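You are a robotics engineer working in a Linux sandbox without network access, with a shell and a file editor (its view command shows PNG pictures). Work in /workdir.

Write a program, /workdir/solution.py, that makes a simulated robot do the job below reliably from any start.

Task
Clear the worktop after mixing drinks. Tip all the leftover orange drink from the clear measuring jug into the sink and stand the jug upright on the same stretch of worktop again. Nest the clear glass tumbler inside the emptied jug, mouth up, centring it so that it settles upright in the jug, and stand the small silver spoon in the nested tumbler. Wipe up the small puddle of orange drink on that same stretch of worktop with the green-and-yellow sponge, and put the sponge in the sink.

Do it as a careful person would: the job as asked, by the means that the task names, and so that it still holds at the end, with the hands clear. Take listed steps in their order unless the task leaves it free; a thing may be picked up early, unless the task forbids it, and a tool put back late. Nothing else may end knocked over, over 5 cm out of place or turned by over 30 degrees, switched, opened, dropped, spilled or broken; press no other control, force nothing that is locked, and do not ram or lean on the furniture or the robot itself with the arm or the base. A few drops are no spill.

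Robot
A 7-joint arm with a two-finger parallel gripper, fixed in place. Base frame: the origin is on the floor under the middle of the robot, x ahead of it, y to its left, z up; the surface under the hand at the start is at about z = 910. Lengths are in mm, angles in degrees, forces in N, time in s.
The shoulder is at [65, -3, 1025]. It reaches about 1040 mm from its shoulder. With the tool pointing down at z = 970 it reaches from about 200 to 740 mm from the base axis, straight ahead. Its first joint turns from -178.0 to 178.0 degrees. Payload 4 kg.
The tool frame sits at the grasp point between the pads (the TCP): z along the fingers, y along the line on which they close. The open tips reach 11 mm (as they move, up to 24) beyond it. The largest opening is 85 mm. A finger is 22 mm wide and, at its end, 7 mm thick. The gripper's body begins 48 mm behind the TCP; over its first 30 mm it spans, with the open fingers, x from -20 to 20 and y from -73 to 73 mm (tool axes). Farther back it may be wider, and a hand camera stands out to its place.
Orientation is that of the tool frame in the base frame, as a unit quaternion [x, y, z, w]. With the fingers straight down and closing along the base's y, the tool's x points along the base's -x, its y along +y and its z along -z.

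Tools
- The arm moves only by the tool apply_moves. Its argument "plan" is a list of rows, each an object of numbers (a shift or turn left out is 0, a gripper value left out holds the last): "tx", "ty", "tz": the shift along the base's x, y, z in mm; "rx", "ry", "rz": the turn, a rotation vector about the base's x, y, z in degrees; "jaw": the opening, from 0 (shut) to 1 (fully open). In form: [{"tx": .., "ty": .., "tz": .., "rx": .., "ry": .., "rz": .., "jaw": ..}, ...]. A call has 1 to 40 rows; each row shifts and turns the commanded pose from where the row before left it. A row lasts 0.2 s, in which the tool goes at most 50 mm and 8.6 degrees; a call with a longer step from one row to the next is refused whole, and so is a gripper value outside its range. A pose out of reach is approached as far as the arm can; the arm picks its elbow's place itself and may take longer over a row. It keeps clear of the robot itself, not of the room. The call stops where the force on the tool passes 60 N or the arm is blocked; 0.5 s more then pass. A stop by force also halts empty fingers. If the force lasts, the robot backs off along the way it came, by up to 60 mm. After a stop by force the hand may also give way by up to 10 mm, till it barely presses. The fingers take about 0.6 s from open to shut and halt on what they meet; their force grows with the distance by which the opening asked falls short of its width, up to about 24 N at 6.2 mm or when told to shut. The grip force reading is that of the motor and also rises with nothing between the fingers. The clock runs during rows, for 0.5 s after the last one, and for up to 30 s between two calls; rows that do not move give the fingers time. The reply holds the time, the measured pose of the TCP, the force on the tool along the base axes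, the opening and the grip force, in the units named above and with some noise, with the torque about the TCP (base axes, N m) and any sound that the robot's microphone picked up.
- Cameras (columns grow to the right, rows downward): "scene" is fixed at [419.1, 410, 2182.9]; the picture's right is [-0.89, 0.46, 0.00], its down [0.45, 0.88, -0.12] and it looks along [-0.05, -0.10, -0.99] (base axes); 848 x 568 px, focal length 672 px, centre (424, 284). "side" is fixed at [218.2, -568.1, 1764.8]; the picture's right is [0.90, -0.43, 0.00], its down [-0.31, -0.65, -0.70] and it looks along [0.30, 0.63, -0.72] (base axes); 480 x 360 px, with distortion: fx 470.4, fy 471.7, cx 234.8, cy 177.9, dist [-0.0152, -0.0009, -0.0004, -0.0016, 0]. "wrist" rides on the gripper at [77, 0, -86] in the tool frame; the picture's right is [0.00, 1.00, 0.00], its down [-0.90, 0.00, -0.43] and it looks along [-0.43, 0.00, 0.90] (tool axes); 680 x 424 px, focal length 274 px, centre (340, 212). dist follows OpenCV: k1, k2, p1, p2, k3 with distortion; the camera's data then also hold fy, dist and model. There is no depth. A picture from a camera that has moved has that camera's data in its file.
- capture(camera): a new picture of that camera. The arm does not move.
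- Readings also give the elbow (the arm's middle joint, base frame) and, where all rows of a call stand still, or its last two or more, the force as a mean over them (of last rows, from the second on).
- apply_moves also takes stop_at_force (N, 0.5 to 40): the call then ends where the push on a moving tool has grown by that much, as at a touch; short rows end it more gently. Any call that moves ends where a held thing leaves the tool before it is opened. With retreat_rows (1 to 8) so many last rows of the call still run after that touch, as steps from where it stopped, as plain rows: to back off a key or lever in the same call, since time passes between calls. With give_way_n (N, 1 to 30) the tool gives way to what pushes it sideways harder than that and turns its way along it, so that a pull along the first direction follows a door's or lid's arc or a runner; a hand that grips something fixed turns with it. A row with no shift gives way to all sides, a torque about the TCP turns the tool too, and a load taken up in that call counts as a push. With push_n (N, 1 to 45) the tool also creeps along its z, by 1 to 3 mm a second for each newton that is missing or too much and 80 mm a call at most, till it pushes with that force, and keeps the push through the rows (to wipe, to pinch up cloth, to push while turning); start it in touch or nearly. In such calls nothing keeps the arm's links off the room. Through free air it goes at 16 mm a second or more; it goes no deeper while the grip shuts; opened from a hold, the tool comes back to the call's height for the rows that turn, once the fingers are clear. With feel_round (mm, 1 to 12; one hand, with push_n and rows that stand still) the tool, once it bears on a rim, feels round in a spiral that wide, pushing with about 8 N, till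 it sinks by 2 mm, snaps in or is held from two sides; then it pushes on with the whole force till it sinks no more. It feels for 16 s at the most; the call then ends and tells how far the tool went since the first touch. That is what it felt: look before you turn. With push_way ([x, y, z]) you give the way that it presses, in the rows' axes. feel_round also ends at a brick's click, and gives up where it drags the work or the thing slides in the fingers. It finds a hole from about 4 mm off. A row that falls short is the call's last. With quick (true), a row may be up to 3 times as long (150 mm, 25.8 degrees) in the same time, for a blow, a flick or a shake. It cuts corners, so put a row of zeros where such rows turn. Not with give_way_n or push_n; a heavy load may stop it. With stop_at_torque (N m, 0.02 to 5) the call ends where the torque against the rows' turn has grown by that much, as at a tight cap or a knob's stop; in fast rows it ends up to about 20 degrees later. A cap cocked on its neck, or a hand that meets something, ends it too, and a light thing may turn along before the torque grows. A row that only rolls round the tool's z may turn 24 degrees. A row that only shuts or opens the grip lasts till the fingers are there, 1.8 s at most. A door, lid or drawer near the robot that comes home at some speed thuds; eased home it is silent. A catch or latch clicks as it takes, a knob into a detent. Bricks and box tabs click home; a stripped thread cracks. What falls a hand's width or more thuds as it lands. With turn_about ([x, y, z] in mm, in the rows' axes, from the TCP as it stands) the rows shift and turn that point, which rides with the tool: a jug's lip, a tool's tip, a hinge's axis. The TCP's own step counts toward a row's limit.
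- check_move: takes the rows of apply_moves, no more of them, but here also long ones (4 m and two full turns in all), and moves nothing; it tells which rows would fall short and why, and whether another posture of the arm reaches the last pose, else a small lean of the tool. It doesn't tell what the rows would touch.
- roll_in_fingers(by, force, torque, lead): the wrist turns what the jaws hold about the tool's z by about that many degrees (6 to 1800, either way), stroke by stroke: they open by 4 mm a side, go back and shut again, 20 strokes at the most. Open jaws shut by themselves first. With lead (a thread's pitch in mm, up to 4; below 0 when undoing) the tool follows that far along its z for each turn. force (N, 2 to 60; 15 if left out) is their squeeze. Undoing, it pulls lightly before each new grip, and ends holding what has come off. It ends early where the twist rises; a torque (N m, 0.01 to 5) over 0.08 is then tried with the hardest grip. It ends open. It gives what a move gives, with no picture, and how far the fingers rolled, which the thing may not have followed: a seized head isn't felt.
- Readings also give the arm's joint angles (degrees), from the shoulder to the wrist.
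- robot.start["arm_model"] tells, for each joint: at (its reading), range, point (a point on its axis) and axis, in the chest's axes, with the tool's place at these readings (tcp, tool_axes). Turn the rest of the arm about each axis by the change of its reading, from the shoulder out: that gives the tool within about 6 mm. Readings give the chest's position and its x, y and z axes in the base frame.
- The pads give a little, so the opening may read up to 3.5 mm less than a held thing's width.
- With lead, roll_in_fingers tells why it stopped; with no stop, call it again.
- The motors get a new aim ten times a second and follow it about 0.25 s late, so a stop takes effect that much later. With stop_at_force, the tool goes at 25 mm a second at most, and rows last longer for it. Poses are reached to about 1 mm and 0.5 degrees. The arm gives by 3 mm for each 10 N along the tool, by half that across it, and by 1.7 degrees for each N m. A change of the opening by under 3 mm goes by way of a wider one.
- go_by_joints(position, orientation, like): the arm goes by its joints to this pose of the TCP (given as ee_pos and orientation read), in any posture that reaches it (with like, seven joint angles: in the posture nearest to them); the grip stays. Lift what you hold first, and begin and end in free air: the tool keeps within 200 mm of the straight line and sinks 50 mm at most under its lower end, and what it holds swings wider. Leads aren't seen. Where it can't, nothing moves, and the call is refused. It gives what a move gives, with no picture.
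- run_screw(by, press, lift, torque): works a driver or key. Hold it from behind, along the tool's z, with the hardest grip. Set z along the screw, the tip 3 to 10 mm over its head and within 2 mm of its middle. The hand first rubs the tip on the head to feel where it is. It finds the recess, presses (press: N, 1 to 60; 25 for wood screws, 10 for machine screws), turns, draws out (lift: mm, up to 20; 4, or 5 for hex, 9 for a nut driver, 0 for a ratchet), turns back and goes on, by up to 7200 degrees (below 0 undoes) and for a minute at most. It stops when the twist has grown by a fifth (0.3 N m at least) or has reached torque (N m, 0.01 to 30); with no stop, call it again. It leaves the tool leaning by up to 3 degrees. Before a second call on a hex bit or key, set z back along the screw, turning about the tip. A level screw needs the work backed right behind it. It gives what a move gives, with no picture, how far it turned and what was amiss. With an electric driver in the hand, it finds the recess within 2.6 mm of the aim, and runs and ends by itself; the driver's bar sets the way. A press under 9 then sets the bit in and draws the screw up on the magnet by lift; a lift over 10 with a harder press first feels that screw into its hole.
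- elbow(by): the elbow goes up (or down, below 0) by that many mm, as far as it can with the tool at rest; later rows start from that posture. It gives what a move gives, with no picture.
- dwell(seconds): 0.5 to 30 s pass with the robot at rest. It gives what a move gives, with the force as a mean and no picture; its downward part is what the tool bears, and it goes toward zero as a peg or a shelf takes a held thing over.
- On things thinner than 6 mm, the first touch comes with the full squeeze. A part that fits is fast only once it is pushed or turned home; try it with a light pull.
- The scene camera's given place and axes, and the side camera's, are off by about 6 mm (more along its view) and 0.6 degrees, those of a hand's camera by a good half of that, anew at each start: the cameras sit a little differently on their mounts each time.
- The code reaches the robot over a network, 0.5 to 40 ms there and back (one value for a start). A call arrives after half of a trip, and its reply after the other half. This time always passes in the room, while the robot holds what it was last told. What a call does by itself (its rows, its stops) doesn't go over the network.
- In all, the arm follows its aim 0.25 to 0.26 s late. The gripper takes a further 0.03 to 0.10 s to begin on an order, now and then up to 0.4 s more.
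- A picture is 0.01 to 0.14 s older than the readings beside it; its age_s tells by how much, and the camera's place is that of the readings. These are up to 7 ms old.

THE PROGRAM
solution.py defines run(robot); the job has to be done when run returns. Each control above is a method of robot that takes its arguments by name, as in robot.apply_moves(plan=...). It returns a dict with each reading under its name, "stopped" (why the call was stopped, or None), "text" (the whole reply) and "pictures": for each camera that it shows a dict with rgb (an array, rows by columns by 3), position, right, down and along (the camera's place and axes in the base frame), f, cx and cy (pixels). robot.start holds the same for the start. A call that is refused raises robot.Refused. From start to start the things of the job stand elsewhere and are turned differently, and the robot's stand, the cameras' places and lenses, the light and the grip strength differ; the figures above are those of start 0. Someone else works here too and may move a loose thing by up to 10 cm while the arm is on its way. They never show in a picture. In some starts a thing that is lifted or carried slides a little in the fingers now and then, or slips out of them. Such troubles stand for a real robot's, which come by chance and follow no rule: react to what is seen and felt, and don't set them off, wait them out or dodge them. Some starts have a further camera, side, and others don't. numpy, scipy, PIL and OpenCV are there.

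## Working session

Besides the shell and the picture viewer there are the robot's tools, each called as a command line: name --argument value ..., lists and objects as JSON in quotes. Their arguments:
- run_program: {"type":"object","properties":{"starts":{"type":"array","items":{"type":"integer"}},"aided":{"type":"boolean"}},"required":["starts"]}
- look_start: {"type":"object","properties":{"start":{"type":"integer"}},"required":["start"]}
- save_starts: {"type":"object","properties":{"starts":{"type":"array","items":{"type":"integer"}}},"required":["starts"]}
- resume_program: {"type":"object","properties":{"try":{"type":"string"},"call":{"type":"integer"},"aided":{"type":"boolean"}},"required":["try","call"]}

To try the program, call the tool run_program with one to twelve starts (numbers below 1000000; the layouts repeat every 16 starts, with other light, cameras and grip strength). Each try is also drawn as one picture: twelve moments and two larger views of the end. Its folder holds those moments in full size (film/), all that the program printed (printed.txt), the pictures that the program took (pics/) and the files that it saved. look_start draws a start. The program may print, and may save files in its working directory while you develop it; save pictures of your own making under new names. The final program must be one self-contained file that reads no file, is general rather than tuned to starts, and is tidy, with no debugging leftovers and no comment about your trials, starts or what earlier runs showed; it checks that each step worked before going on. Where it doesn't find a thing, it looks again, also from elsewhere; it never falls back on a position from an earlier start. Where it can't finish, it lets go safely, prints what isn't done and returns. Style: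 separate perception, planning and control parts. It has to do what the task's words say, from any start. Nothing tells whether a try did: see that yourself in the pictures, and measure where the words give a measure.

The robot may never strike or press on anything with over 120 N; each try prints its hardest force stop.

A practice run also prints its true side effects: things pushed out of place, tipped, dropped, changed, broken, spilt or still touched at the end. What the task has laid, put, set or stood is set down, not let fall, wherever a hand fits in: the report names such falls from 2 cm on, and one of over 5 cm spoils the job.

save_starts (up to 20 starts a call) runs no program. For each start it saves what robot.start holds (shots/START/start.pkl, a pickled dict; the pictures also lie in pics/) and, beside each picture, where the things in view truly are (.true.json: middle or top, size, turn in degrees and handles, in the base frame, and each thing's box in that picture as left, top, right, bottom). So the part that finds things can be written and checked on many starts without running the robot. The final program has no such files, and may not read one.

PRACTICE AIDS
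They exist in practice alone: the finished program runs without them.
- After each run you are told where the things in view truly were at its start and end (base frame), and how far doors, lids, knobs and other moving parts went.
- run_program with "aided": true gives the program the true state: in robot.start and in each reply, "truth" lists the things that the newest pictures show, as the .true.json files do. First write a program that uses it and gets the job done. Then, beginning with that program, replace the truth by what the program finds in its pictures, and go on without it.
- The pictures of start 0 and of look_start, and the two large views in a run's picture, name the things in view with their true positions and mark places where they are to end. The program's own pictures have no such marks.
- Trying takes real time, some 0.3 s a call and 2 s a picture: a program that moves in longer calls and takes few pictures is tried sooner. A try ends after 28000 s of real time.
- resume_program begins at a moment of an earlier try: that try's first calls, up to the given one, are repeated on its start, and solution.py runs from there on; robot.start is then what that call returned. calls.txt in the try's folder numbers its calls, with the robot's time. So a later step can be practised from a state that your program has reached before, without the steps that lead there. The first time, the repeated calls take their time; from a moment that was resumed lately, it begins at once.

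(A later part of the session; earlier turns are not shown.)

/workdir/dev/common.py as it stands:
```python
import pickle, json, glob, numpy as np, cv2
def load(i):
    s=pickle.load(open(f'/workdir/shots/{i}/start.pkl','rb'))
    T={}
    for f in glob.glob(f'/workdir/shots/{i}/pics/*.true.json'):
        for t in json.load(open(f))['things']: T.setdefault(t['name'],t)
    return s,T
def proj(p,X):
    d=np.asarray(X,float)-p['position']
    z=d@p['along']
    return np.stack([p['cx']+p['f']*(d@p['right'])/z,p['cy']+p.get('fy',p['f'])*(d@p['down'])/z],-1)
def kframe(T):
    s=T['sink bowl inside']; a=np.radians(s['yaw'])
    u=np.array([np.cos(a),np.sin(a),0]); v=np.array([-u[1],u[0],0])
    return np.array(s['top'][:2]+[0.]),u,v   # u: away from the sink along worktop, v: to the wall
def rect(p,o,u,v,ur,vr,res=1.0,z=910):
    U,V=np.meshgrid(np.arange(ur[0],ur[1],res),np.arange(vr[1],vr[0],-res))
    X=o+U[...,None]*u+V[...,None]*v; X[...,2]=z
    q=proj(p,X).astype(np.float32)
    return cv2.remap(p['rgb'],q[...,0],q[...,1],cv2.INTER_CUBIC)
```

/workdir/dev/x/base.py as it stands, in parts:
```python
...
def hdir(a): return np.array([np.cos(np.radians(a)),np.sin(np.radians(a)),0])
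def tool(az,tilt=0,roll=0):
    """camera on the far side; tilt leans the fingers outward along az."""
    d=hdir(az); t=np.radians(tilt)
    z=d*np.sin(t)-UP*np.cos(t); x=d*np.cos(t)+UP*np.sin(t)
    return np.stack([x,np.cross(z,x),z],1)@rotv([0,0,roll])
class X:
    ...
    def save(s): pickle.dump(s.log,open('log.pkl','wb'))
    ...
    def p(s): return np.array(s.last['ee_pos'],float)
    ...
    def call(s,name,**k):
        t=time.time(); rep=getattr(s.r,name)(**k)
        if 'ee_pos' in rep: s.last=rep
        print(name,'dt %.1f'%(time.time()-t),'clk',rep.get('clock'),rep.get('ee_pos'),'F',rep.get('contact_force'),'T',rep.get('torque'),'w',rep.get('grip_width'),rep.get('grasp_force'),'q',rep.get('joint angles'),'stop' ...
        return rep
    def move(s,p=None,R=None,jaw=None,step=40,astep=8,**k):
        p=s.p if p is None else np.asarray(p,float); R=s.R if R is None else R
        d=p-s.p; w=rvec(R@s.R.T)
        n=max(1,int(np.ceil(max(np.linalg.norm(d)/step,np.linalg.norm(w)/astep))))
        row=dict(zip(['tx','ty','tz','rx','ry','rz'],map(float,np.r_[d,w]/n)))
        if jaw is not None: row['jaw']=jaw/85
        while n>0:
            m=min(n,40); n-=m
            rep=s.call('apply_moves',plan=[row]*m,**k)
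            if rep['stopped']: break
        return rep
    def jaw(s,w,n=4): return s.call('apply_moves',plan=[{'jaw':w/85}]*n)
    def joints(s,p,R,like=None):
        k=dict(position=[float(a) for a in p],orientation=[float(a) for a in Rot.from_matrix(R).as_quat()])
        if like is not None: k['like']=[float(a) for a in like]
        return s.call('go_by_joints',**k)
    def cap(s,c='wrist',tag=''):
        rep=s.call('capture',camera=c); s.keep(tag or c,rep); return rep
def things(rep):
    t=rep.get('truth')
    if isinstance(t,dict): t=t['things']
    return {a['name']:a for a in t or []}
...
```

```bash
cd /workdir; ls runs runs/002_start0 runs/002_start0/pics; cut -c1-260 runs/002_start0/printed.txt | head -70; head -5 runs/002_start0/calls.txt | cut -c1-300
```

```text
runs:
002_start0

runs/002_start0:
calls.txt
film
film.png
log.pkl
pics
printed.txt
solution.py

runs/002_start0/pics:
000_scene.json
000_scene.png
000_side.json
000_side.png
000_wrist.json
000_wrist.png
003_wrist.json
003_wrist.png
006_wrist.json
006_wrist.png
008_wrist.json
008_wrist.png
011_wrist.json
011_wrist.png
013_wrist.json
013_wrist.png
015_wrist.json
015_wrist.png
018_wrist.json
018_wrist.png
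020_wrist.json
020_wrist.png
022_wrist.json
022_wrist.png
024_wrist.json
024_wrist.png
027_wrist.json
027_wrist.png
029_wrist.json
029_wrist.png
031_wrist.json
031_wrist.png
033_wrist.json
033_wrist.png
034_scene.json
034_scene.png
/workdir/runs/002_start0 True
dict_keys(['stopped', 'text', 'clock', 'ee_pos', 'orientation', 'contact_force', 'torque', 'grip_width', 'grasp_force', 'joint angles', 'elbow', 'chest position', 'chest axes', 'truth', 'pictures', 'arm_model'])
go_by_joints dt 9.7 clk 6.8 [425.7, 224.9, 1219.8] F [1.0, -0.3, -0.2] T [-0.02, 0.02, -0.07] w 85.0 0.0 q [46.5, -2.0, 14.7, 81.9, 0.4, 75.0, -0.1] stop None []
clock: 6.8
ee_pos: [425.7, 224.9, 1219.8]
orientation: [0.939, 0.266, 0.208, -0.061]
contact_force: [1.0, -0.3, -0.2]
torque: [-0.02, 0.02, -0.07]
grip_width: 85.0
grasp_force: 0.0
joint angles: [46.5, -2.0, 14.7, 81.9, 0.4, 75.0, -0.1]
elbow: [56.2, -10.1, 1445.0]
chest position: [0.1, -0.0, 1024.7]
chest axes: [[1.0, 0.0, 0.0], [0.0, 1.0, 0.0], [0.0, 0.0, 1.0]]
capture dt 2.3 clk None None F None T None w None None q None stop None ['wrist']
taken dict_keys(['stopped', 'text', 'taken', 'truth', 'pictures'])
apply_moves dt 1.4 clk 7.5 [425.7, 224.6, 1224.5] F [0.3, 0.4, -0.3] T [-0.01, -0.01, -0.01] w 85.0 0.0 q [46.5, -1.9, 14.7, 80.9, 0.3, 76.0, -0.1] stop None []
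clock: 7.5
ee_pos: [425.7, 224.6, 1224.5]
orientation: [0.939, 0.266, 0.208, -0.061]
contact_force: [0.3, 0.4, -0.3]
torque: [-0.01, -0.01, -0.01]
grip_width: 85.0
grasp_force: 0.0
joint angles: [46.5, -1.9, 14.7, 80.9, 0.3, 76.0, -0.1]
elbow: [56.0, -14.4, 1446.6]
joints allow a turn about the tool's z of: [170.0, -170.0]
chest position: [0.1, -0.0, 1024.7]
chest axes: [[1.0, 0.0, 0.0], [0.0, 1.0, 0.0], [0.0, 0.0, 1.0]] dict_keys(['stopped', 'text', 'clock', 'ee_pos', 'orientation', 'contact_force', 'torque', 'grip_width', 'grasp_force', 'joint angles', 'elbow', "joints allow a turn about the tool's z of", 'chest
apply_moves dt 3.0 clk 9.2 [563.8, 94.7, 1219.2] F [0.3, -0.3, 0.6] T [0.0, 0.06, -0.03] w 85.0 0.0 q [30.8, 10.1, 26.3, 69.6, -6.4, 76.4, 5.0] stop None []
capture dt 1.4 clk None None F None T None w None None q None stop None ['wrist']
apply_moves dt 2.5 clk 11.3 [632.7, -36.8, 1221.3] F [-0.2, 0.5, 0.2] T [0.0, 0.01, 0.0] w 85.0 0.0 q [14.2, 20.1, 31.2, 56.9, -14.6, 80.8, 8.8] stop None []
capture dt 1.5 clk None None F None T None w None None q None stop None ['wrist']
apply_moves dt 3.0 clk 14.1 [653.1, 234.8, 1182.1] F [-0.1, -0.1, -0.1] T [-0.02, 0.03, 0.02] w 85.0 0.1 q [35.2, 20.8, 21.9, 67.0, -11.5, 59.0, 7.1] stop None []
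capture dt 1.8 clk None None F None T None w None None q None stop None ['wrist']
apply_moves dt 3.3 clk 16.4 [734.0, 85.4, 1150.8] F [0.8, 0.5, 0.1] T [0.01, 0.03, 0.0] w 85.0 0.0 q [17.5, 35.2, 26.3, 45.2, -18.9, 77.1, 8.5] stop None []
capture dt 1.2 clk None None F None T None w None None q None stop None ['wrist']
apply_moves dt 2.3 clk 18.2 [678.8, 70.6, 1119.8] F [-0.2, 0.4, 0.1] T [-0.06, 0.0, 0.01] w 85.0 0.1 q [22.2, 12.0, 19.2, 104.8, -28.0, 9.8, 26.1] stop None []
capture dt 1.2 clk None None F None T None w None None q None stop None ['wrist']
apply_moves dt 2.3 clk 19.8 [550.6, 108.2, 1122.6] F [-0.3, -0.6, 0.4] T [0.07, -0.04, 0.02] w 85.0 0.0 q [37.3, 8.3, 29.9, 89.6, -7.0, 58.4, 6.3] stop None []
capture dt 1.8 clk None None F None T None w None None q None stop None ['wrist']
apply_moves dt 2.0 clk 20.8 [551.6, 108.6, 1047.8] F [0.3, -0.2, -0.1] T [-0.03, -0.01, 0.0] w 85.0 0.0 q [35.6, 11.0, 28.4, 100.6, -9.8, 45.1, 9.2] stop None []
capture dt 1.4 clk None None F None T None w None None q None stop None ['wrist']
apply_moves dt 2.9 clk 23.0 [544.9, 106.6, 1111.6] F [0.0, -0.6, 0.4] T [-0.05, 0.01, 0.01] w 85.0 0.1 q [23.1, 26.1, 19.4, 61.4, -8.2, 94.0, 6.4] stop None []
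capture dt 1.5 clk None None F None T None w None None q None stop None ['wrist']
apply_moves dt 2.4 clk 24.5 [484.6, -36.3, 1092.2] F [0.0, -0.1, -0.2] T [0.03, 0.03, 0.0] w 85.0 0.0 q [20.2, -2.6, 24.7, 105.9, 1.0, 51.0, -0.6] stop None []
capture dt 1.3 clk None None F None T None w None None q None stop None ['wrist']
apply_moves dt 1.5 clk 25.9 [490.8, -39.0, 965.7] F [0.0, -0.1, 0.1] T [-0.03, -0.03, -0.03] w 85.0 0.1 q [16.2, 7.6, 24.2, 121.4, -8.7, 27.0, 8.9] stop None []
capture dt 1.8 clk None None F None T None w None None q None stop None ['wrist']
apply_moves dt 1.9 clk 27.2 [485.4, -35.4, 1089.6] F [-0.4, 1.0, 0.1] T [-0.04, -0.02, -0.03] w 85.0 0.0 q [19.5, -2.0, 23.7, 105.6, 1.4, 51.3, -1.1] stop None []
capture dt 1.3 clk None None F None T None w None None q None stop None ['wrist']
apply_moves dt 2.5 clk 29.4 [372.7, 190.2, 1090.7] F [-0.2, -0.4, 0.0] T [-0.01, 0.01, -0.03] w 85.0 0.0 q [37.9, -9.9, 5.2, 112.4, 2.3, 52.7, -2.7] stop None []
capture dt 1.2 clk None None F None T None w None None q None stop None ['wrist']
apply_moves dt 1.5 clk 30.5 [371.8, 185.0, 987.5] F [0.6, -0.1, 0.5] T [0.01, -0.06, 0.0] w 85.0 0.1 q [36.7, -4.1, 6.2, 128.2, 0.3, 30.8, 0.1] stop None []
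capture dt 1.3 clk None None F None T None w None None q None stop None ['wrist']
capture dt 1.8 clk None None F None T None w None None q None stop None ['scene']
{'stopped': None, 'text': 'would fall short: row 1 (row 1: joint 4 at its end (1 is at the shoulder); short by 413.0 mm and 0.0 degrees; no clear posture reaches the last pose from here)', 'would fall short': 'row 1 (row 1: joint 4 at its end (1 is at the shou
1 6.8 s go_by_joints
2 6.8 s capture
3 7.5 s apply_moves
4 9.2 s apply_moves
5 9.2 s capture
```

```bash
cd /workdir; cat > dev/montage.py <<'EOF'
import sys,cv2,numpy as np
def montage(files,out,cols=2,scale=1.0):
    ims=[cv2.imread(f) if isinstance(f,str) else f for f in files]
    ims=[cv2.resize(i,None,fx=scale,fy=scale,interpolation=cv2.INTER_CUBIC if scale>1 else cv2.INTER_AREA) for i in ims]
    h=max(i.shape[0] for i in ims); w=max(i.shape[1] for i in ims)
    rows=(len(ims)+cols-1)//cols
    M=np.zeros((rows*h,cols*w,3),np.uint8)
    for k,i in enumerate(ims):
        if i.ndim==2: i=np.dstack([i]*3)
        M[k//cols*h:k//cols*h+i.shape[0],k%cols*w:k%cols*w+i.shape[1]]=i
    cv2.imwrite(out,M)
if __name__=='__main__':
    montage(sys.argv[4:],sys.argv[1],int(sys.argv[2]),float(sys.argv[3]))
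EOF
P=runs/002_start0/pics; python3 dev/montage.py view/a.png 2 1.25 $P/00[368]_wrist.png $P/01[135]_wrist.png;  python3 dev/montage.py view/b.png 2 1.25 $P/018_wrist.png $P/02[047]_wrist.png $P/03[13]_wrist.png
```

```text
(no output)
```

View /workdir/view/a.png

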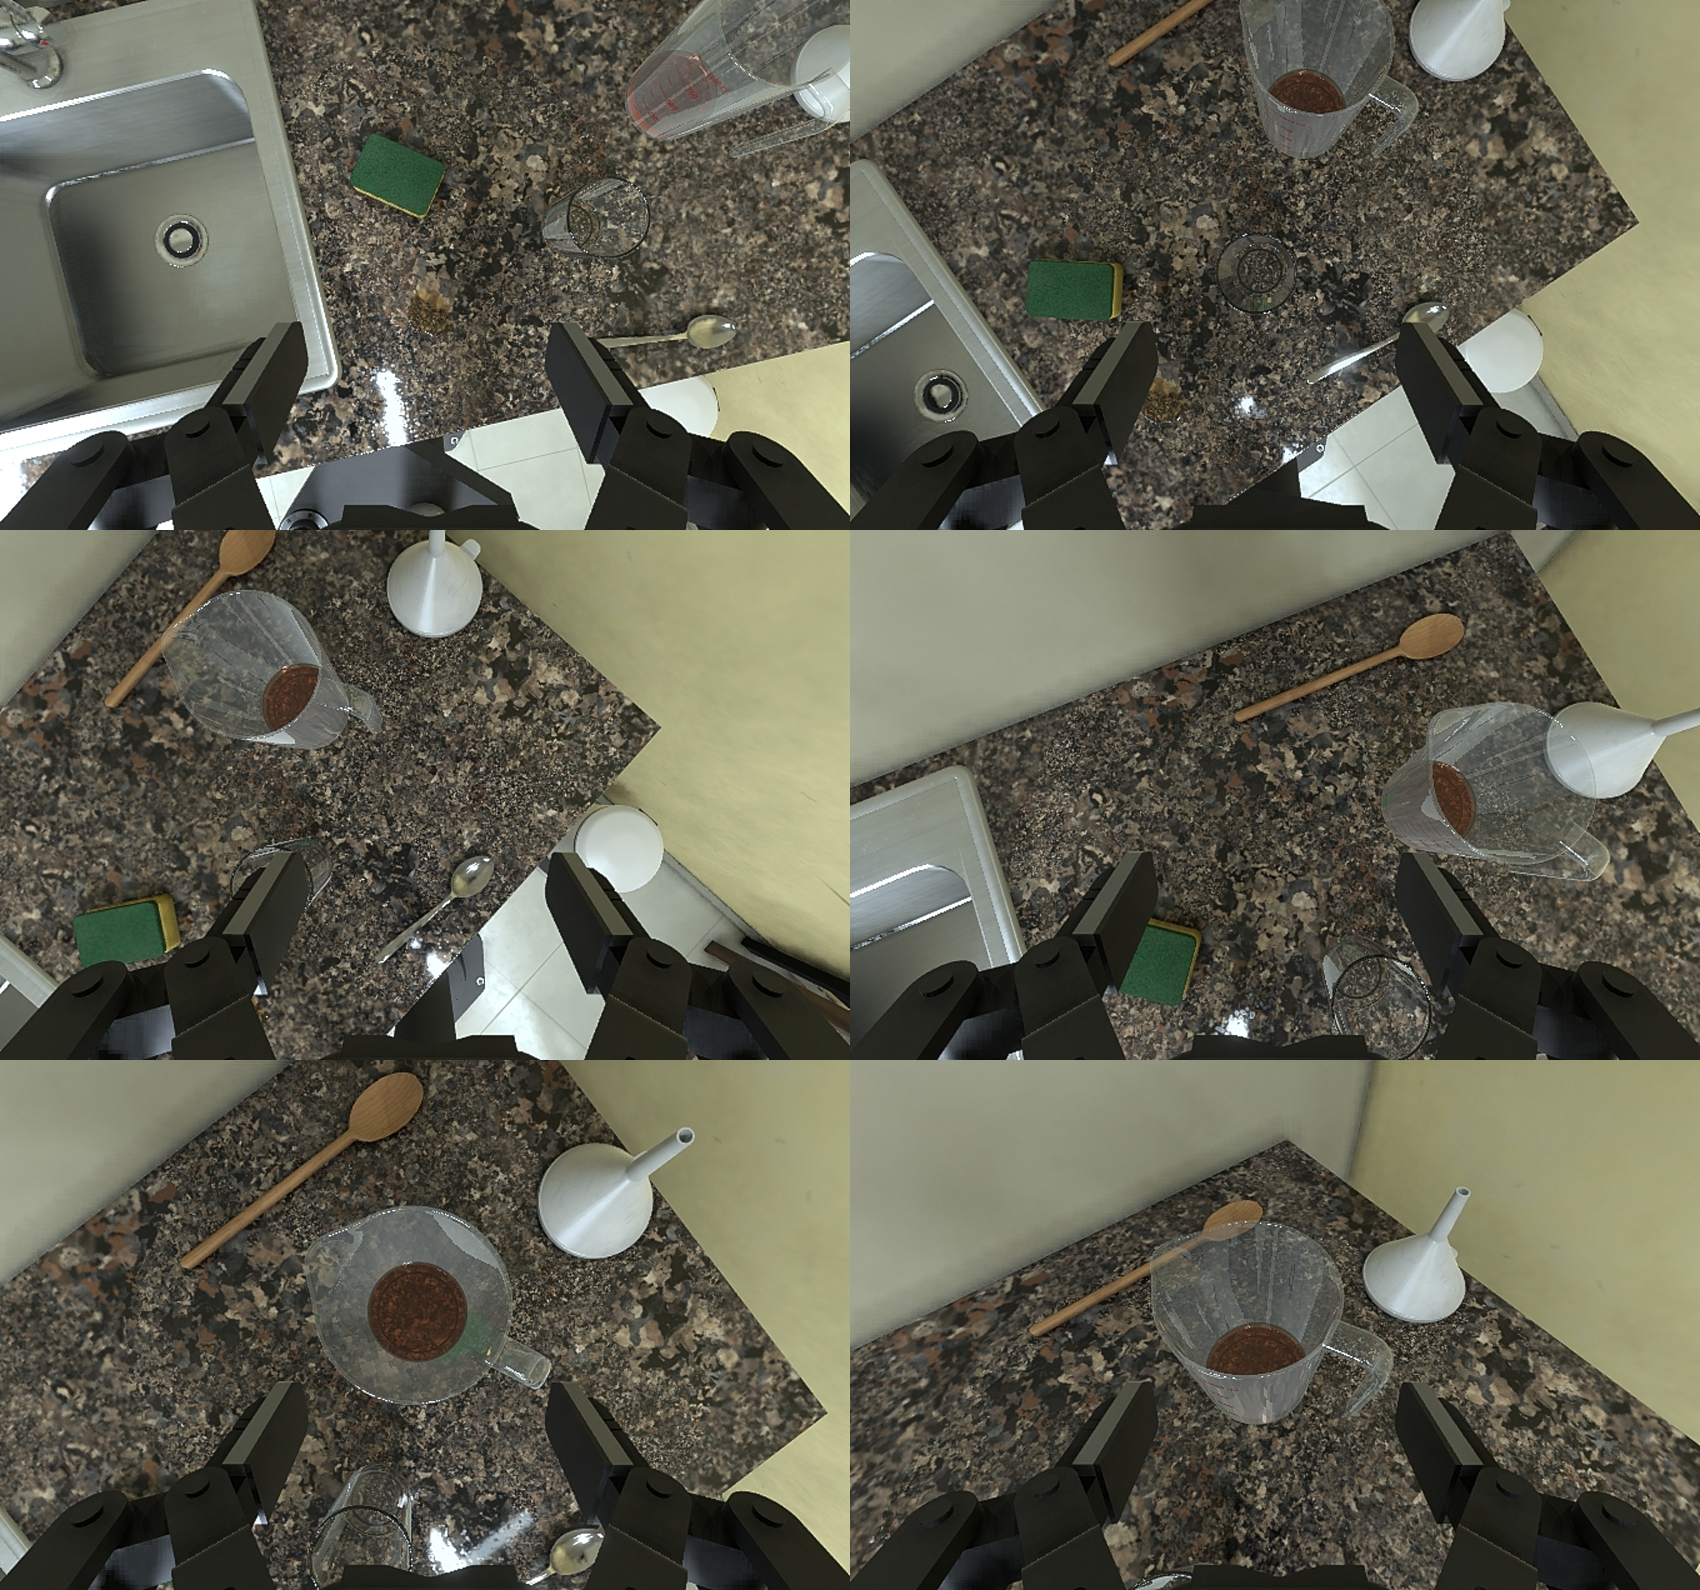

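View /workdir/view/b.png

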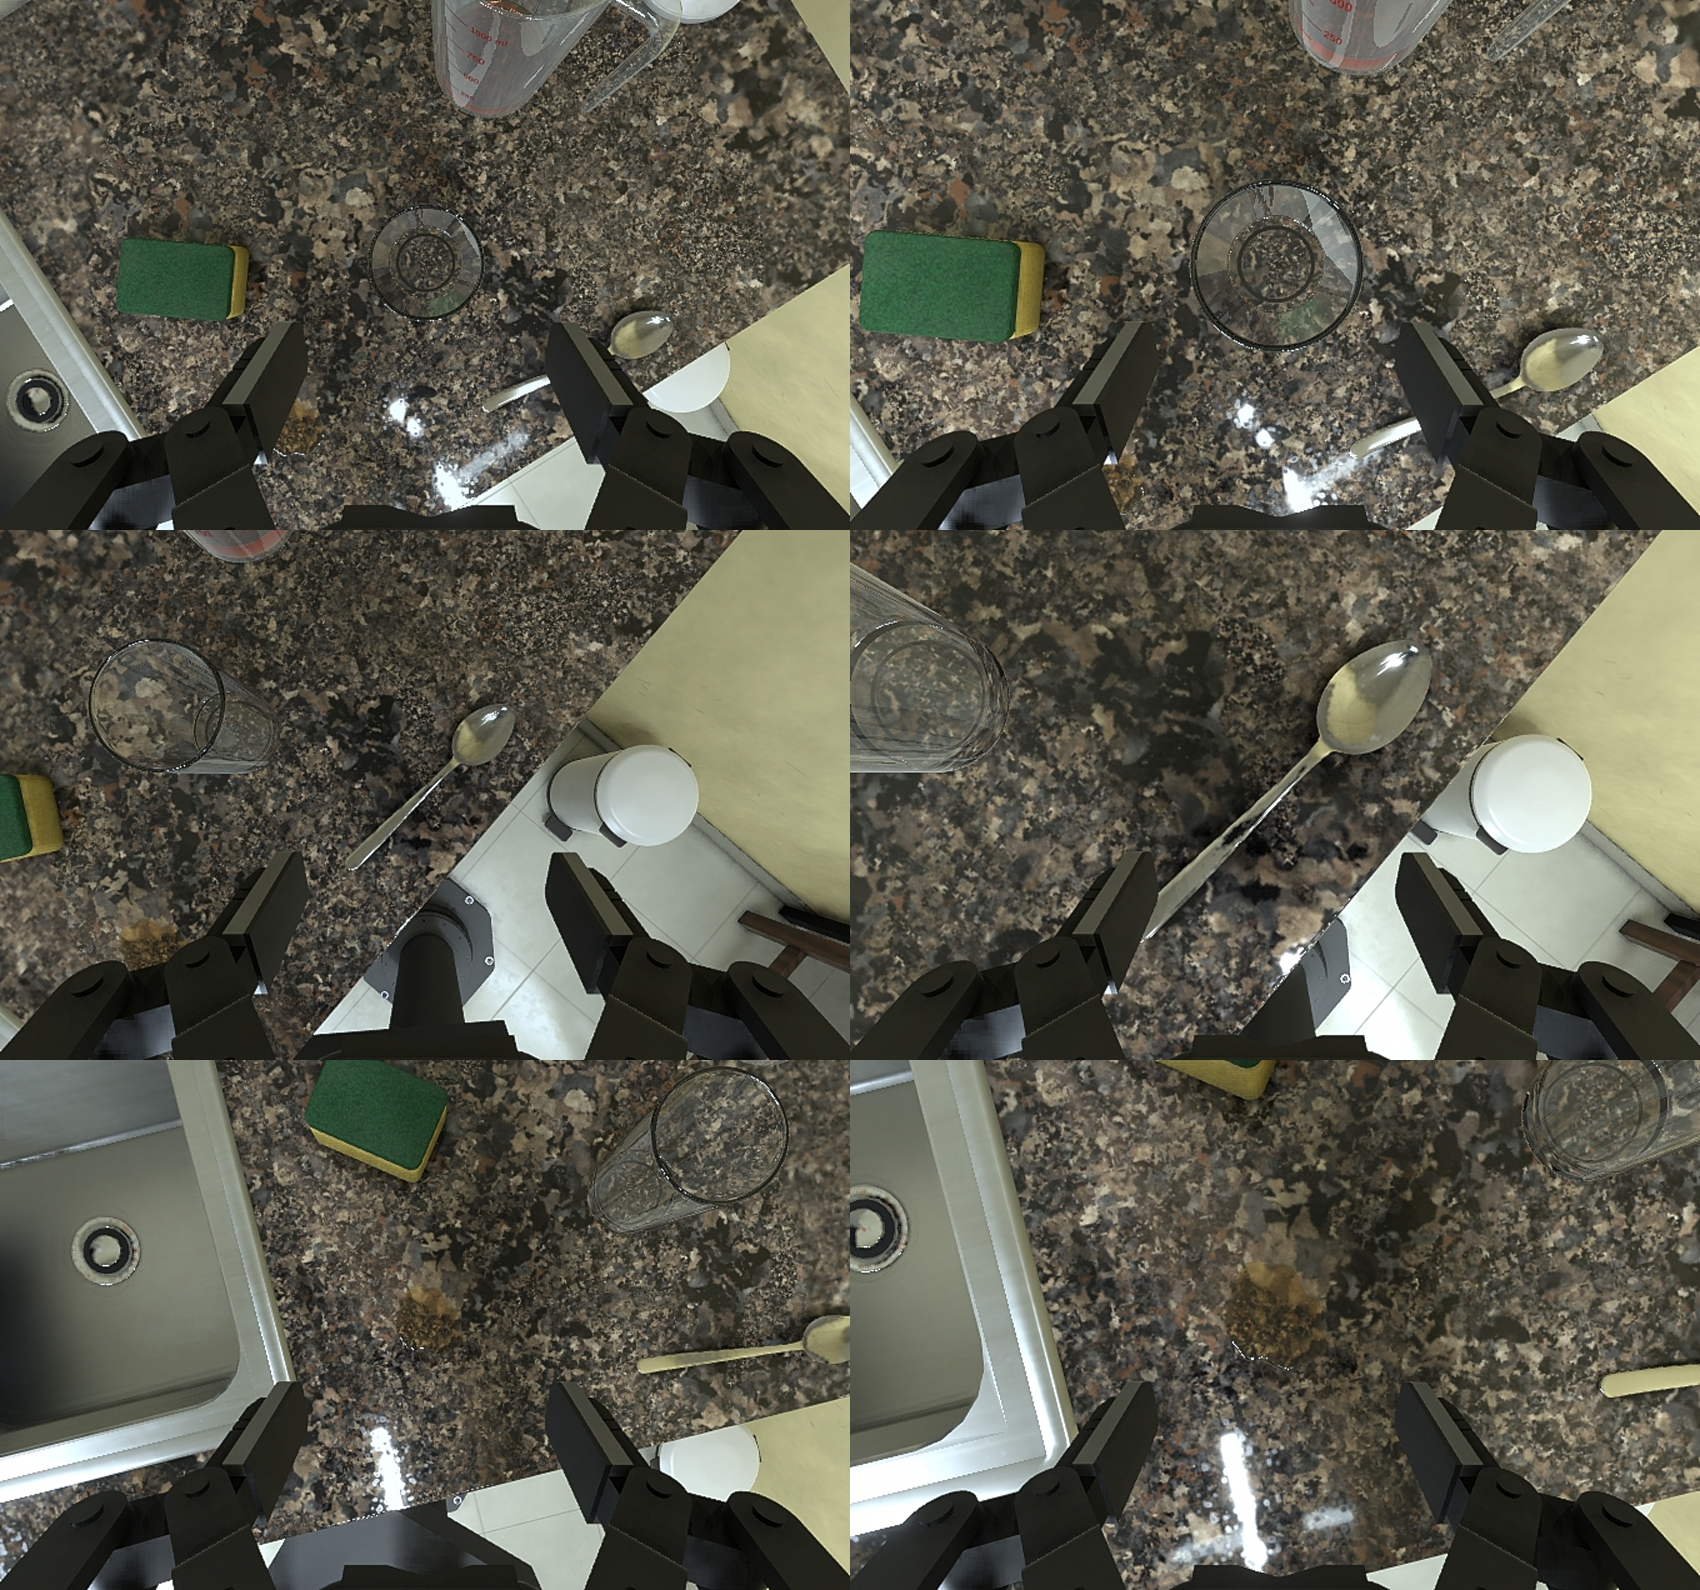

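```bash
cd /workdir; python3 - <<'EOF'
s=open('dev/x/base.py').read()
s=s.replace("""        while n>0:
            m=min(n,40); n-=m
            rep=s.call('apply_moves',plan=[row]*m,**k)
            if rep['stopped']: break
        return rep""","""        rows=[row]*n+[{}]*2
        while rows:
            rep=s.call('apply_moves',plan=rows[:40],**k); rows=rows[40:]
            if rep['stopped']: print(rep['text']); break
        return rep""")
s=s.replace("""        print(name,'dt""","""        if name!='capture': print(name[:5],'dt""").replace(",list(rep.get('pictures',{})))",")")
s+='''
def show(x,*names):
    T=things(x.cap('scene'))
    for n in names:
        t=T.get(n,{}); print('   TRUTH',n,{k:t[k] for k in t if k in('centre','yaw','tilt','foot_top_z','top_z')})
'''
open('dev/x/base.py','w').write(s)
EOF
cat > dev/x/e2.py <<'EOF'
def run(robot):
    x=X(robot); T=things(robot.start)
    def az(p): return np.degrees(np.arctan2(p[1],p[0]-60))
    t=np.array(T['tumbler']['centre']); R=tool(az(t),0)
    x.joints([t[0],t[1],1150],R,[az(t),22,0,60,0,97,0]); x.jaw(30)
    x.move([t[0]+3,t[1]+4,1040],R); x.move([t[0]+3,t[1]+4,1005],R,step=10,stop_at_force=5)
    print('inside grip')
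    for w in (50,55,60,65,85): x.jaw(w)
    show(x,'tumbler')
    x.move(x.p+[0,0,15],step=5); show(x,'tumbler'); x.cap('wrist'); x.cap('side')
    x.call('dwell',seconds=3); show(x,'tumbler')
    x.move(x.p-[0,0,20],step=5,stop_at_force=3); x.jaw(30); x.move([t[0],t[1],1150]); show(x,'tumbler')
    print('jug pinch')
    j=np.array(T['measuring jug']['centre']); j=j-14*hdir(T['measuring jug']['yaw']); a=az(j)
    R=tool(a,4.6,90); g=np.r_[j[:2],1047]-57.5*hdir(a)
    x.move(g-60*R[:,2],R,jaw=36); x.move(g,R,step=10,stop_at_force=5); x.jaw(0); show(x,'measuring jug')
    x.move(x.p+[0,0,30],step=10); x.call('dwell',seconds=2); show(x,'measuring jug'); x.cap('wrist'); x.cap('side')
    x.move(x.p-[0,0,35],step=5,stop_at_force=3); x.jaw(36); x.move(x.p-80*R[:,2]); show(x,'measuring jug')
    print('show the hand')
    x.move([450,150,1300],tool(20,0,0),jaw=85)
    x.move([450,250,1450],tool(60,90,0)); x.cap('scene'); x.jaw(55); x.cap('scene'); x.jaw(0); x.cap('scene')
    x.move(None,tool(60,90,90)); x.cap('scene')
    x.save()
EOF
cat dev/x/base.py dev/x/e2.py > solution.py
```

```text
(no output)
```

run_program --starts '[0]' --aided true

```text
start 0: the program ran to its end; ended at 62 s after 42 calls; force stops 0; side effects: sponge was laid on the spill, not wiped over it; picture: runs/003_start0/film.png
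truly, at the start (base frame, mm): sponge middle [521.0, 322.0, 926.0]; sink bowl inside top [242.0, 596.0, 740.0], turned -45.0 degrees; measuring jug middle [771.0, 85.0, 982.0], turned -110.0 degrees; sink bowl middle [243.0, 597.0, 752.0], turned -45.0 degrees; right sink unit worktop top [697.0, 135.0, 910.0], turned -45.0 degrees; tumbler middle [582.0, 115.0, 956.0], turned 133.0 degrees; spoon middle [520.0, -39.0, 919.0], turned -50.0 degrees; tap spout middle [353.0, 707.0, 1182.0], turned to 0.0 degrees (shut 0.0, open 60.0)
truly, at the end (base frame, mm): sponge middle [521.0, 322.0, 926.0]; sink bowl inside top [242.0, 596.0, 740.0], turned -45.0 degrees; measuring jug middle [768.0, 83.0, 982.0], turned -113.0 degrees; sink bowl middle [243.0, 597.0, 752.0], turned -45.0 degrees; right sink unit worktop top [697.0, 135.0, 910.0], turned -45.0 degrees; tumbler middle [577.0, 143.0, 956.0], turned 140.0 degrees; spoon middle [520.0, -39.0, 919.0], turned -50.0 degrees
truly, parts that move: tap spout turns from 0 (shut) to 60 (open) degrees: 0 at the start, 0 to 0 on the way, 0 at the end; sink unit cupboard drawer slides from 0 (shut) to 475 (open) mm: 0 at the start, 0 to 0 on the way, 0 at the end
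ly dt 3.9 clk 40.9 [717.2, 89.0, 1077.5] F [-0.3, 1.2, -2.3] T [-0.02, 0.15, -0.03] w 4.0 21.1 q [8.5, 58.5, 22.6, 4.3, -21.7, 113.2, -88.9] stop None
dwell dt 4.2 clk 43.4 [717.2, 89.0, 1077.6] F [-0.3, 0.3, -2.8] T [-0.02, 0.11, -0.01] w 4.0 21.2 q [8.5, 58.5, 22.5, 4.3, -21.7, 113.2, -88.9] stop None
   TRUTH measuring jug {'centre': [768.0, 83.0, 1011.0], 'yaw': -113.0, 'tilt': 0, 'foot_top_z': [938.0, 1084.0]}
apply dt 4.9 clk 45.7 [716.8, 89.2, 1049.4] F [-0.5, 1.1, -1.6] T [-0.01, 0.11, -0.02] w 4.0 21.4 q [12.4, 52.4, 23.4, 24.4, -19.3, 100.2, -84.8] stop stopped in row 8: the force on the tool changed by as much as was asked; the commanded pose now lies on the row's line, as far along as the tool got
clock: 45.7
ee_pos: [716.8, 89.2, 1049.4]
orientation: [0.754, -0.656, 0.027, -0.03]
contact_force: [-0.5, 1.1, -1.6]
torque: [-0.01, 0.11, -0.02]
grip_width: 4.0
grasp_force: 21.4
joint angles: [12.4, 52.4, 23.4, 24.4, -19.3, 100.2, -84.8]
elbow: [388.0, 66.7, 1281.0]
joints allow a turn about the tool's z of: [90.0, -270.0]
chest position: [0.1, -0.0, 1024.7]
chest axes: [[1.0, 0.0, 0.0], [0.0, 1.0, 0.0], [0.0, 0.0, 1.0]]
stopped in row 8: the force on the tool changed by as much as was asked; the commanded pose now lies on the row's line, as far along as the tool got
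apply dt 2.7 clk 47.4 [717.3, 89.0, 1049.5] F [0.1, -0.1, -0.9] T [-0.02, 0.01, 0.0] w 36.2 0.0 q [12.4, 52.4, 23.4, 24.3, -19.2, 100.2, -84.8] stop None
apply dt 2.2 clk 48.5 [715.4, 87.5, 1085.8] F [0.1, -0.2, -0.6] T [0.0, 0.03, 0.0] w 36.2 0.0 q [8.1, 58.5, 22.8, 2.3, -22.1, 114.6, -89.1] stop None
   TRUTH measuring jug {'centre': [768.0, 83.0, 982.0], 'yaw': -113.0, 'tilt': 0, 'foot_top_z': [910.0, 1055.0]}
show the hand
apply dt 4.9 clk 51.8 [520.7, 132.8, 1240.1] F [0.5, -0.4, 0.0] T [0.02, -0.01, -0.02] w 85.3 0.1 q [14.8, 27.9, -2.2, 33.1, 0.6, 117.4, -24.6] stop None
apply dt 5.4 clk 55.6 [448.6, 251.9, 1447.0] F [-0.1, 0.1, -0.2] T [0.0, 0.01, 0.01] w 85.3 0.1 q [38.3, -14.3, 30.6, 100.0, -80.8, 52.0, 86.6] stop None
apply dt 2.0 clk 57.1 [448.9, 252.7, 1447.1] F [-0.3, 0.3, 0.5] T [0.0, 0.01, 0.0] w 55.2 0.0 q [38.3, -14.2, 30.5, 100.0, -80.9, 51.9, 86.6] stop None
apply dt 3.1 clk 58.9 [448.9, 252.7, 1447.2] F [0.5, -0.6, -0.4] T [-0.02, 0.02, -0.01] w 0.0 19.4 q [38.3, -14.2, 30.5, 100.0, -80.9, 51.9, 86.6] stop None
apply dt 5.2 clk 62.3 [449.0, 252.3, 1447.9] F [-0.2, 0.2, -0.9] T [0.01, 0.01, -0.02] w 0.0 19.7 q [33.5, -13.7, 27.2, 100.0, -82.2, 53.2, -2.7] stop None
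```

```bash
cd /workdir; grep -E '^(apply|go_by|dwell|   TRUTH|inside|jug|stopped)' runs/003_start0/printed.txt | cut -c1-220 | head -34; ls runs/003_start0/pics | grep png | tr '\n' ' '
```

```text
go_by dt 8.9 clk 6.6 [582.0, 114.8, 1149.5] F [0.9, -0.3, -0.5] T [-0.01, 0.0, -0.07] w 85.0 0.0 q [16.9, 33.2, 12.0, 41.9, -7.0, 105.4, 3.9] stop None
apply dt 3.0 clk 8.3 [582.0, 114.9, 1150.2] F [-0.1, -0.6, -0.5] T [0.01, 0.02, -0.01] w 30.3 0.0 q [16.9, 33.1, 12.0, 41.9, -6.9, 105.3, 3.9] stop None
apply dt 2.0 clk 9.8 [587.7, 119.6, 1039.6] F [-0.7, -0.1, 0.5] T [-0.01, 0.01, 0.01] w 30.3 0.1 q [18.3, 32.7, 11.1, 63.0, -6.1, 84.7, 4.2] stop None
apply dt 3.0 clk 12.2 [583.4, 118.9, 1006.1] F [0.3, -0.4, 0.8] T [0.0, 0.01, -0.01] w 30.3 0.1 q [18.8, 33.1, 11.0, 68.6, -5.8, 79.1, 3.7] stop None
inside grip
apply dt 3.2 clk 13.7 [583.4, 118.9, 1005.7] F [-0.1, 0.3, -1.6] T [0.06, 0.0, 0.02] w 50.2 0.0 q [18.7, 33.1, 11.0, 68.5, -5.9, 79.1, 3.7] stop None
apply dt 2.2 clk 15.2 [583.4, 118.9, 1005.9] F [0.2, -0.7, -2.0] T [-0.03, 0.03, 0.02] w 55.4 0.1 q [18.7, 33.1, 11.0, 68.5, -5.9, 79.2, 3.7] stop None
apply dt 2.2 clk 16.7 [583.7, 118.6, 1005.1] F [-0.6, 0.0, -0.2] T [-0.02, 0.02, 0.04] w 61.2 0.1 q [18.7, 33.2, 11.0, 68.5, -5.8, 79.1, 3.7] stop None
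apply dt 2.6 clk 18.6 [583.8, 118.5, 1006.1] F [-0.3, -0.2, -0.2] T [-0.01, 0.0, -0.02] w 66.7 0.1 q [18.8, 33.1, 11.1, 68.5, -5.7, 79.2, 3.6] stop None
apply dt 4.2 clk 20.3 [583.5, 118.7, 1006.7] F [0.4, -0.8, 1.8] T [0.15, 0.0, 0.0] w 85.8 1.0 q [18.7, 33.1, 11.0, 68.4, -5.9, 79.3, 3.8] stop None
   TRUTH tumbler {'centre': [582.0, 130.0, 957.0], 'yaw': 139.0, 'tilt': 2, 'foot_top_z': [909.0, 1005.0]}
apply dt 2.4 clk 21.9 [582.7, 119.5, 1020.6] F [0.6, 0.0, -0.3] T [0.01, -0.01, -0.02] w 85.0 0.0 q [18.8, 32.7, 11.0, 66.5, -5.7, 81.6, 3.4] stop None
   TRUTH tumbler {'centre': [579.0, 133.0, 956.0], 'yaw': 137.0, 'tilt': 0, 'foot_top_z': [910.0, 1002.0]}
dwell dt 3.4 clk 25.5 [582.7, 119.4, 1020.6] F [0.3, -0.2, -0.1] T [0.0, 0.02, -0.03] w 85.0 0.0 q [18.8, 32.7, 11.0, 66.5, -5.7, 81.6, 3.4] stop None
   TRUTH tumbler {'centre': [579.0, 133.0, 956.0], 'yaw': 137.0, 'tilt': 0, 'foot_top_z': [910.0, 1002.0]}
apply dt 2.3 clk 26.9 [582.4, 119.4, 1010.9] F [-0.4, -0.4, -0.7] T [0.04, -0.02, -0.02] w 85.0 0.0 q [18.8, 32.9, 10.9, 68.0, -5.7, 80.0, 3.5] stop stopped in row 4: the force on the tool changed by as much as was asked
stopped in row 4: the force on the tool changed by as much as was asked; the commanded pose now lies on the row's line, as far along as the tool got
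apply dt 3.5 clk 28.6 [582.4, 119.5, 1011.2] F [-0.4, -0.3, -0.4] T [-0.02, 0.0, -0.02] w 30.5 0.5 q [18.8, 32.9, 10.9, 67.9, -5.6, 80.0, 3.5] stop None
apply dt 3.2 clk 30.3 [582.8, 113.0, 1148.8] F [0.4, -0.4, 0.3] T [0.01, 0.0, 0.0] w 30.0 0.1 q [16.4, 33.5, 10.8, 41.4, -5.9, 105.7, 3.2] stop None
   TRUTH tumbler {'centre': [577.0, 143.0, 956.0], 'yaw': 140.0, 'tilt': 0, 'foot_top_z': [910.0, 1002.0]}
jug pinch
apply dt 5.8 clk 33.9 [700.5, 94.7, 1108.7] F [-0.4, 0.0, -0.2] T [0.01, 0.01, 0.0] w 35.8 0.0 q [8.6, 56.5, 21.1, 2.1, -21.0, 116.7, -82.3] stop None
apply dt 5.3 clk 37.5 [717.7, 90.0, 1048.3] F [0.2, 0.0, 0.2] T [0.0, 0.03, -0.01] w 35.8 0.0 q [12.3, 52.8, 23.7, 23.6, -19.7, 100.7, -85.1] stop None
apply dt 3.7 clk 39.2 [717.8, 90.1, 1048.3] F [-0.3, -0.2, 1.1] T [-0.03, 0.0, 0.01] w 4.3 21.7 q [12.3, 52.9, 23.7, 23.5, -19.7, 100.7, -85.1] stop None
   TRUTH measuring jug {'centre': [769.0, 84.0, 983.0], 'yaw': -111.0, 'tilt': 0, 'foot_top_z': [910.0, 1056.0]}
apply dt 3.9 clk 40.9 [717.2, 89.0, 1077.5] F [-0.3, 1.2, -2.3] T [-0.02, 0.15, -0.03] w 4.0 21.1 q [8.5, 58.5, 22.6, 4.3, -21.7, 113.2, -88.9] stop None
dwell dt 4.2 clk 43.4 [717.2, 89.0, 1077.6] F [-0.3, 0.3, -2.8] T [-0.02, 0.11, -0.01] w 4.0 21.2 q [8.5, 58.5, 22.5, 4.3, -21.7, 113.2, -88.9] stop None
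   TRUTH measuring jug {'centre': [768.0, 83.0, 1011.0], 'yaw': -113.0, 'tilt': 0, 'foot_top_z': [938.0, 1084.0]}
apply dt 4.9 clk 45.7 [716.8, 89.2, 1049.4] F [-0.5, 1.1, -1.6] T [-0.01, 0.11, -0.02] w 4.0 21.4 q [12.4, 52.4, 23.4, 24.4, -19.3, 100.2, -84.8] stop stopped in row 8: the force on the tool changed by as much as was ask
stopped in row 8: the force on the tool changed by as much as was asked; the commanded pose now lies on the row's line, as far along as the tool got
apply dt 2.7 clk 47.4 [717.3, 89.0, 1049.5] F [0.1, -0.1, -0.9] T [-0.02, 0.01, 0.0] w 36.2 0.0 q [12.4, 52.4, 23.4, 24.3, -19.2, 100.2, -84.8] stop None
apply dt 2.2 clk 48.5 [715.4, 87.5, 1085.8] F [0.1, -0.2, -0.6] T [0.0, 0.03, 0.0] w 36.2 0.0 q [8.1, 58.5, 22.8, 2.3, -22.1, 114.6, -89.1] stop None
   TRUTH measuring jug {'centre': [768.0, 83.0, 982.0], 'yaw': -113.0, 'tilt': 0, 'foot_top_z': [910.0, 1055.0]}
apply dt 4.9 clk 51.8 [520.7, 132.8, 1240.1] F [0.5, -0.4, 0.0] T [0.02, -0.01, -0.02] w 85.3 0.1 q [14.8, 27.9, -2.2, 33.1, 0.6, 117.4, -24.6] stop None
000_scene.png 000_side.png 000_wrist.png 013_scene.png 015_scene.png 016_wrist.png 017_side.png 019_scene.png 023_scene.png 028_scene.png 031_scene.png 032_wrist.png 033_side.png 038_scene.png 042_scene.png 044_scene.png 046_scene.png 048_scene.png 
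```

```bash
cd /workdir; python3 - <<'EOF'
import sys; sys.path.insert(0,'dev')
from common import *; from montage import montage
L=pickle.load(open('runs/003_start0/log.pkl','rb'))
ims=[]
for tag,r in L[-4:]:
    p=r['pictures']['scene']; c=proj(p,[400,170,1447]).astype(int); print(c)
    im=cv2.copyMakeBorder(p['rgb'],200,200,200,200,0)[c[1]+200-170:c[1]+200+170,c[0]+200-140:c[0]+200+140]
    im=(255*(im/255.)**0.6).astype(np.uint8)
    ims.append(im[:,:,::-1])
montage(ims,'view/a.png',4,1.5)
montage(['runs/003_start0/pics/016_wrist.png','runs/003_start0/pics/032_wrist.png'],'view/b.png',2,1)
EOF
```

```text
[341 164]
[341 164]
[341 164]
[341 164]
```

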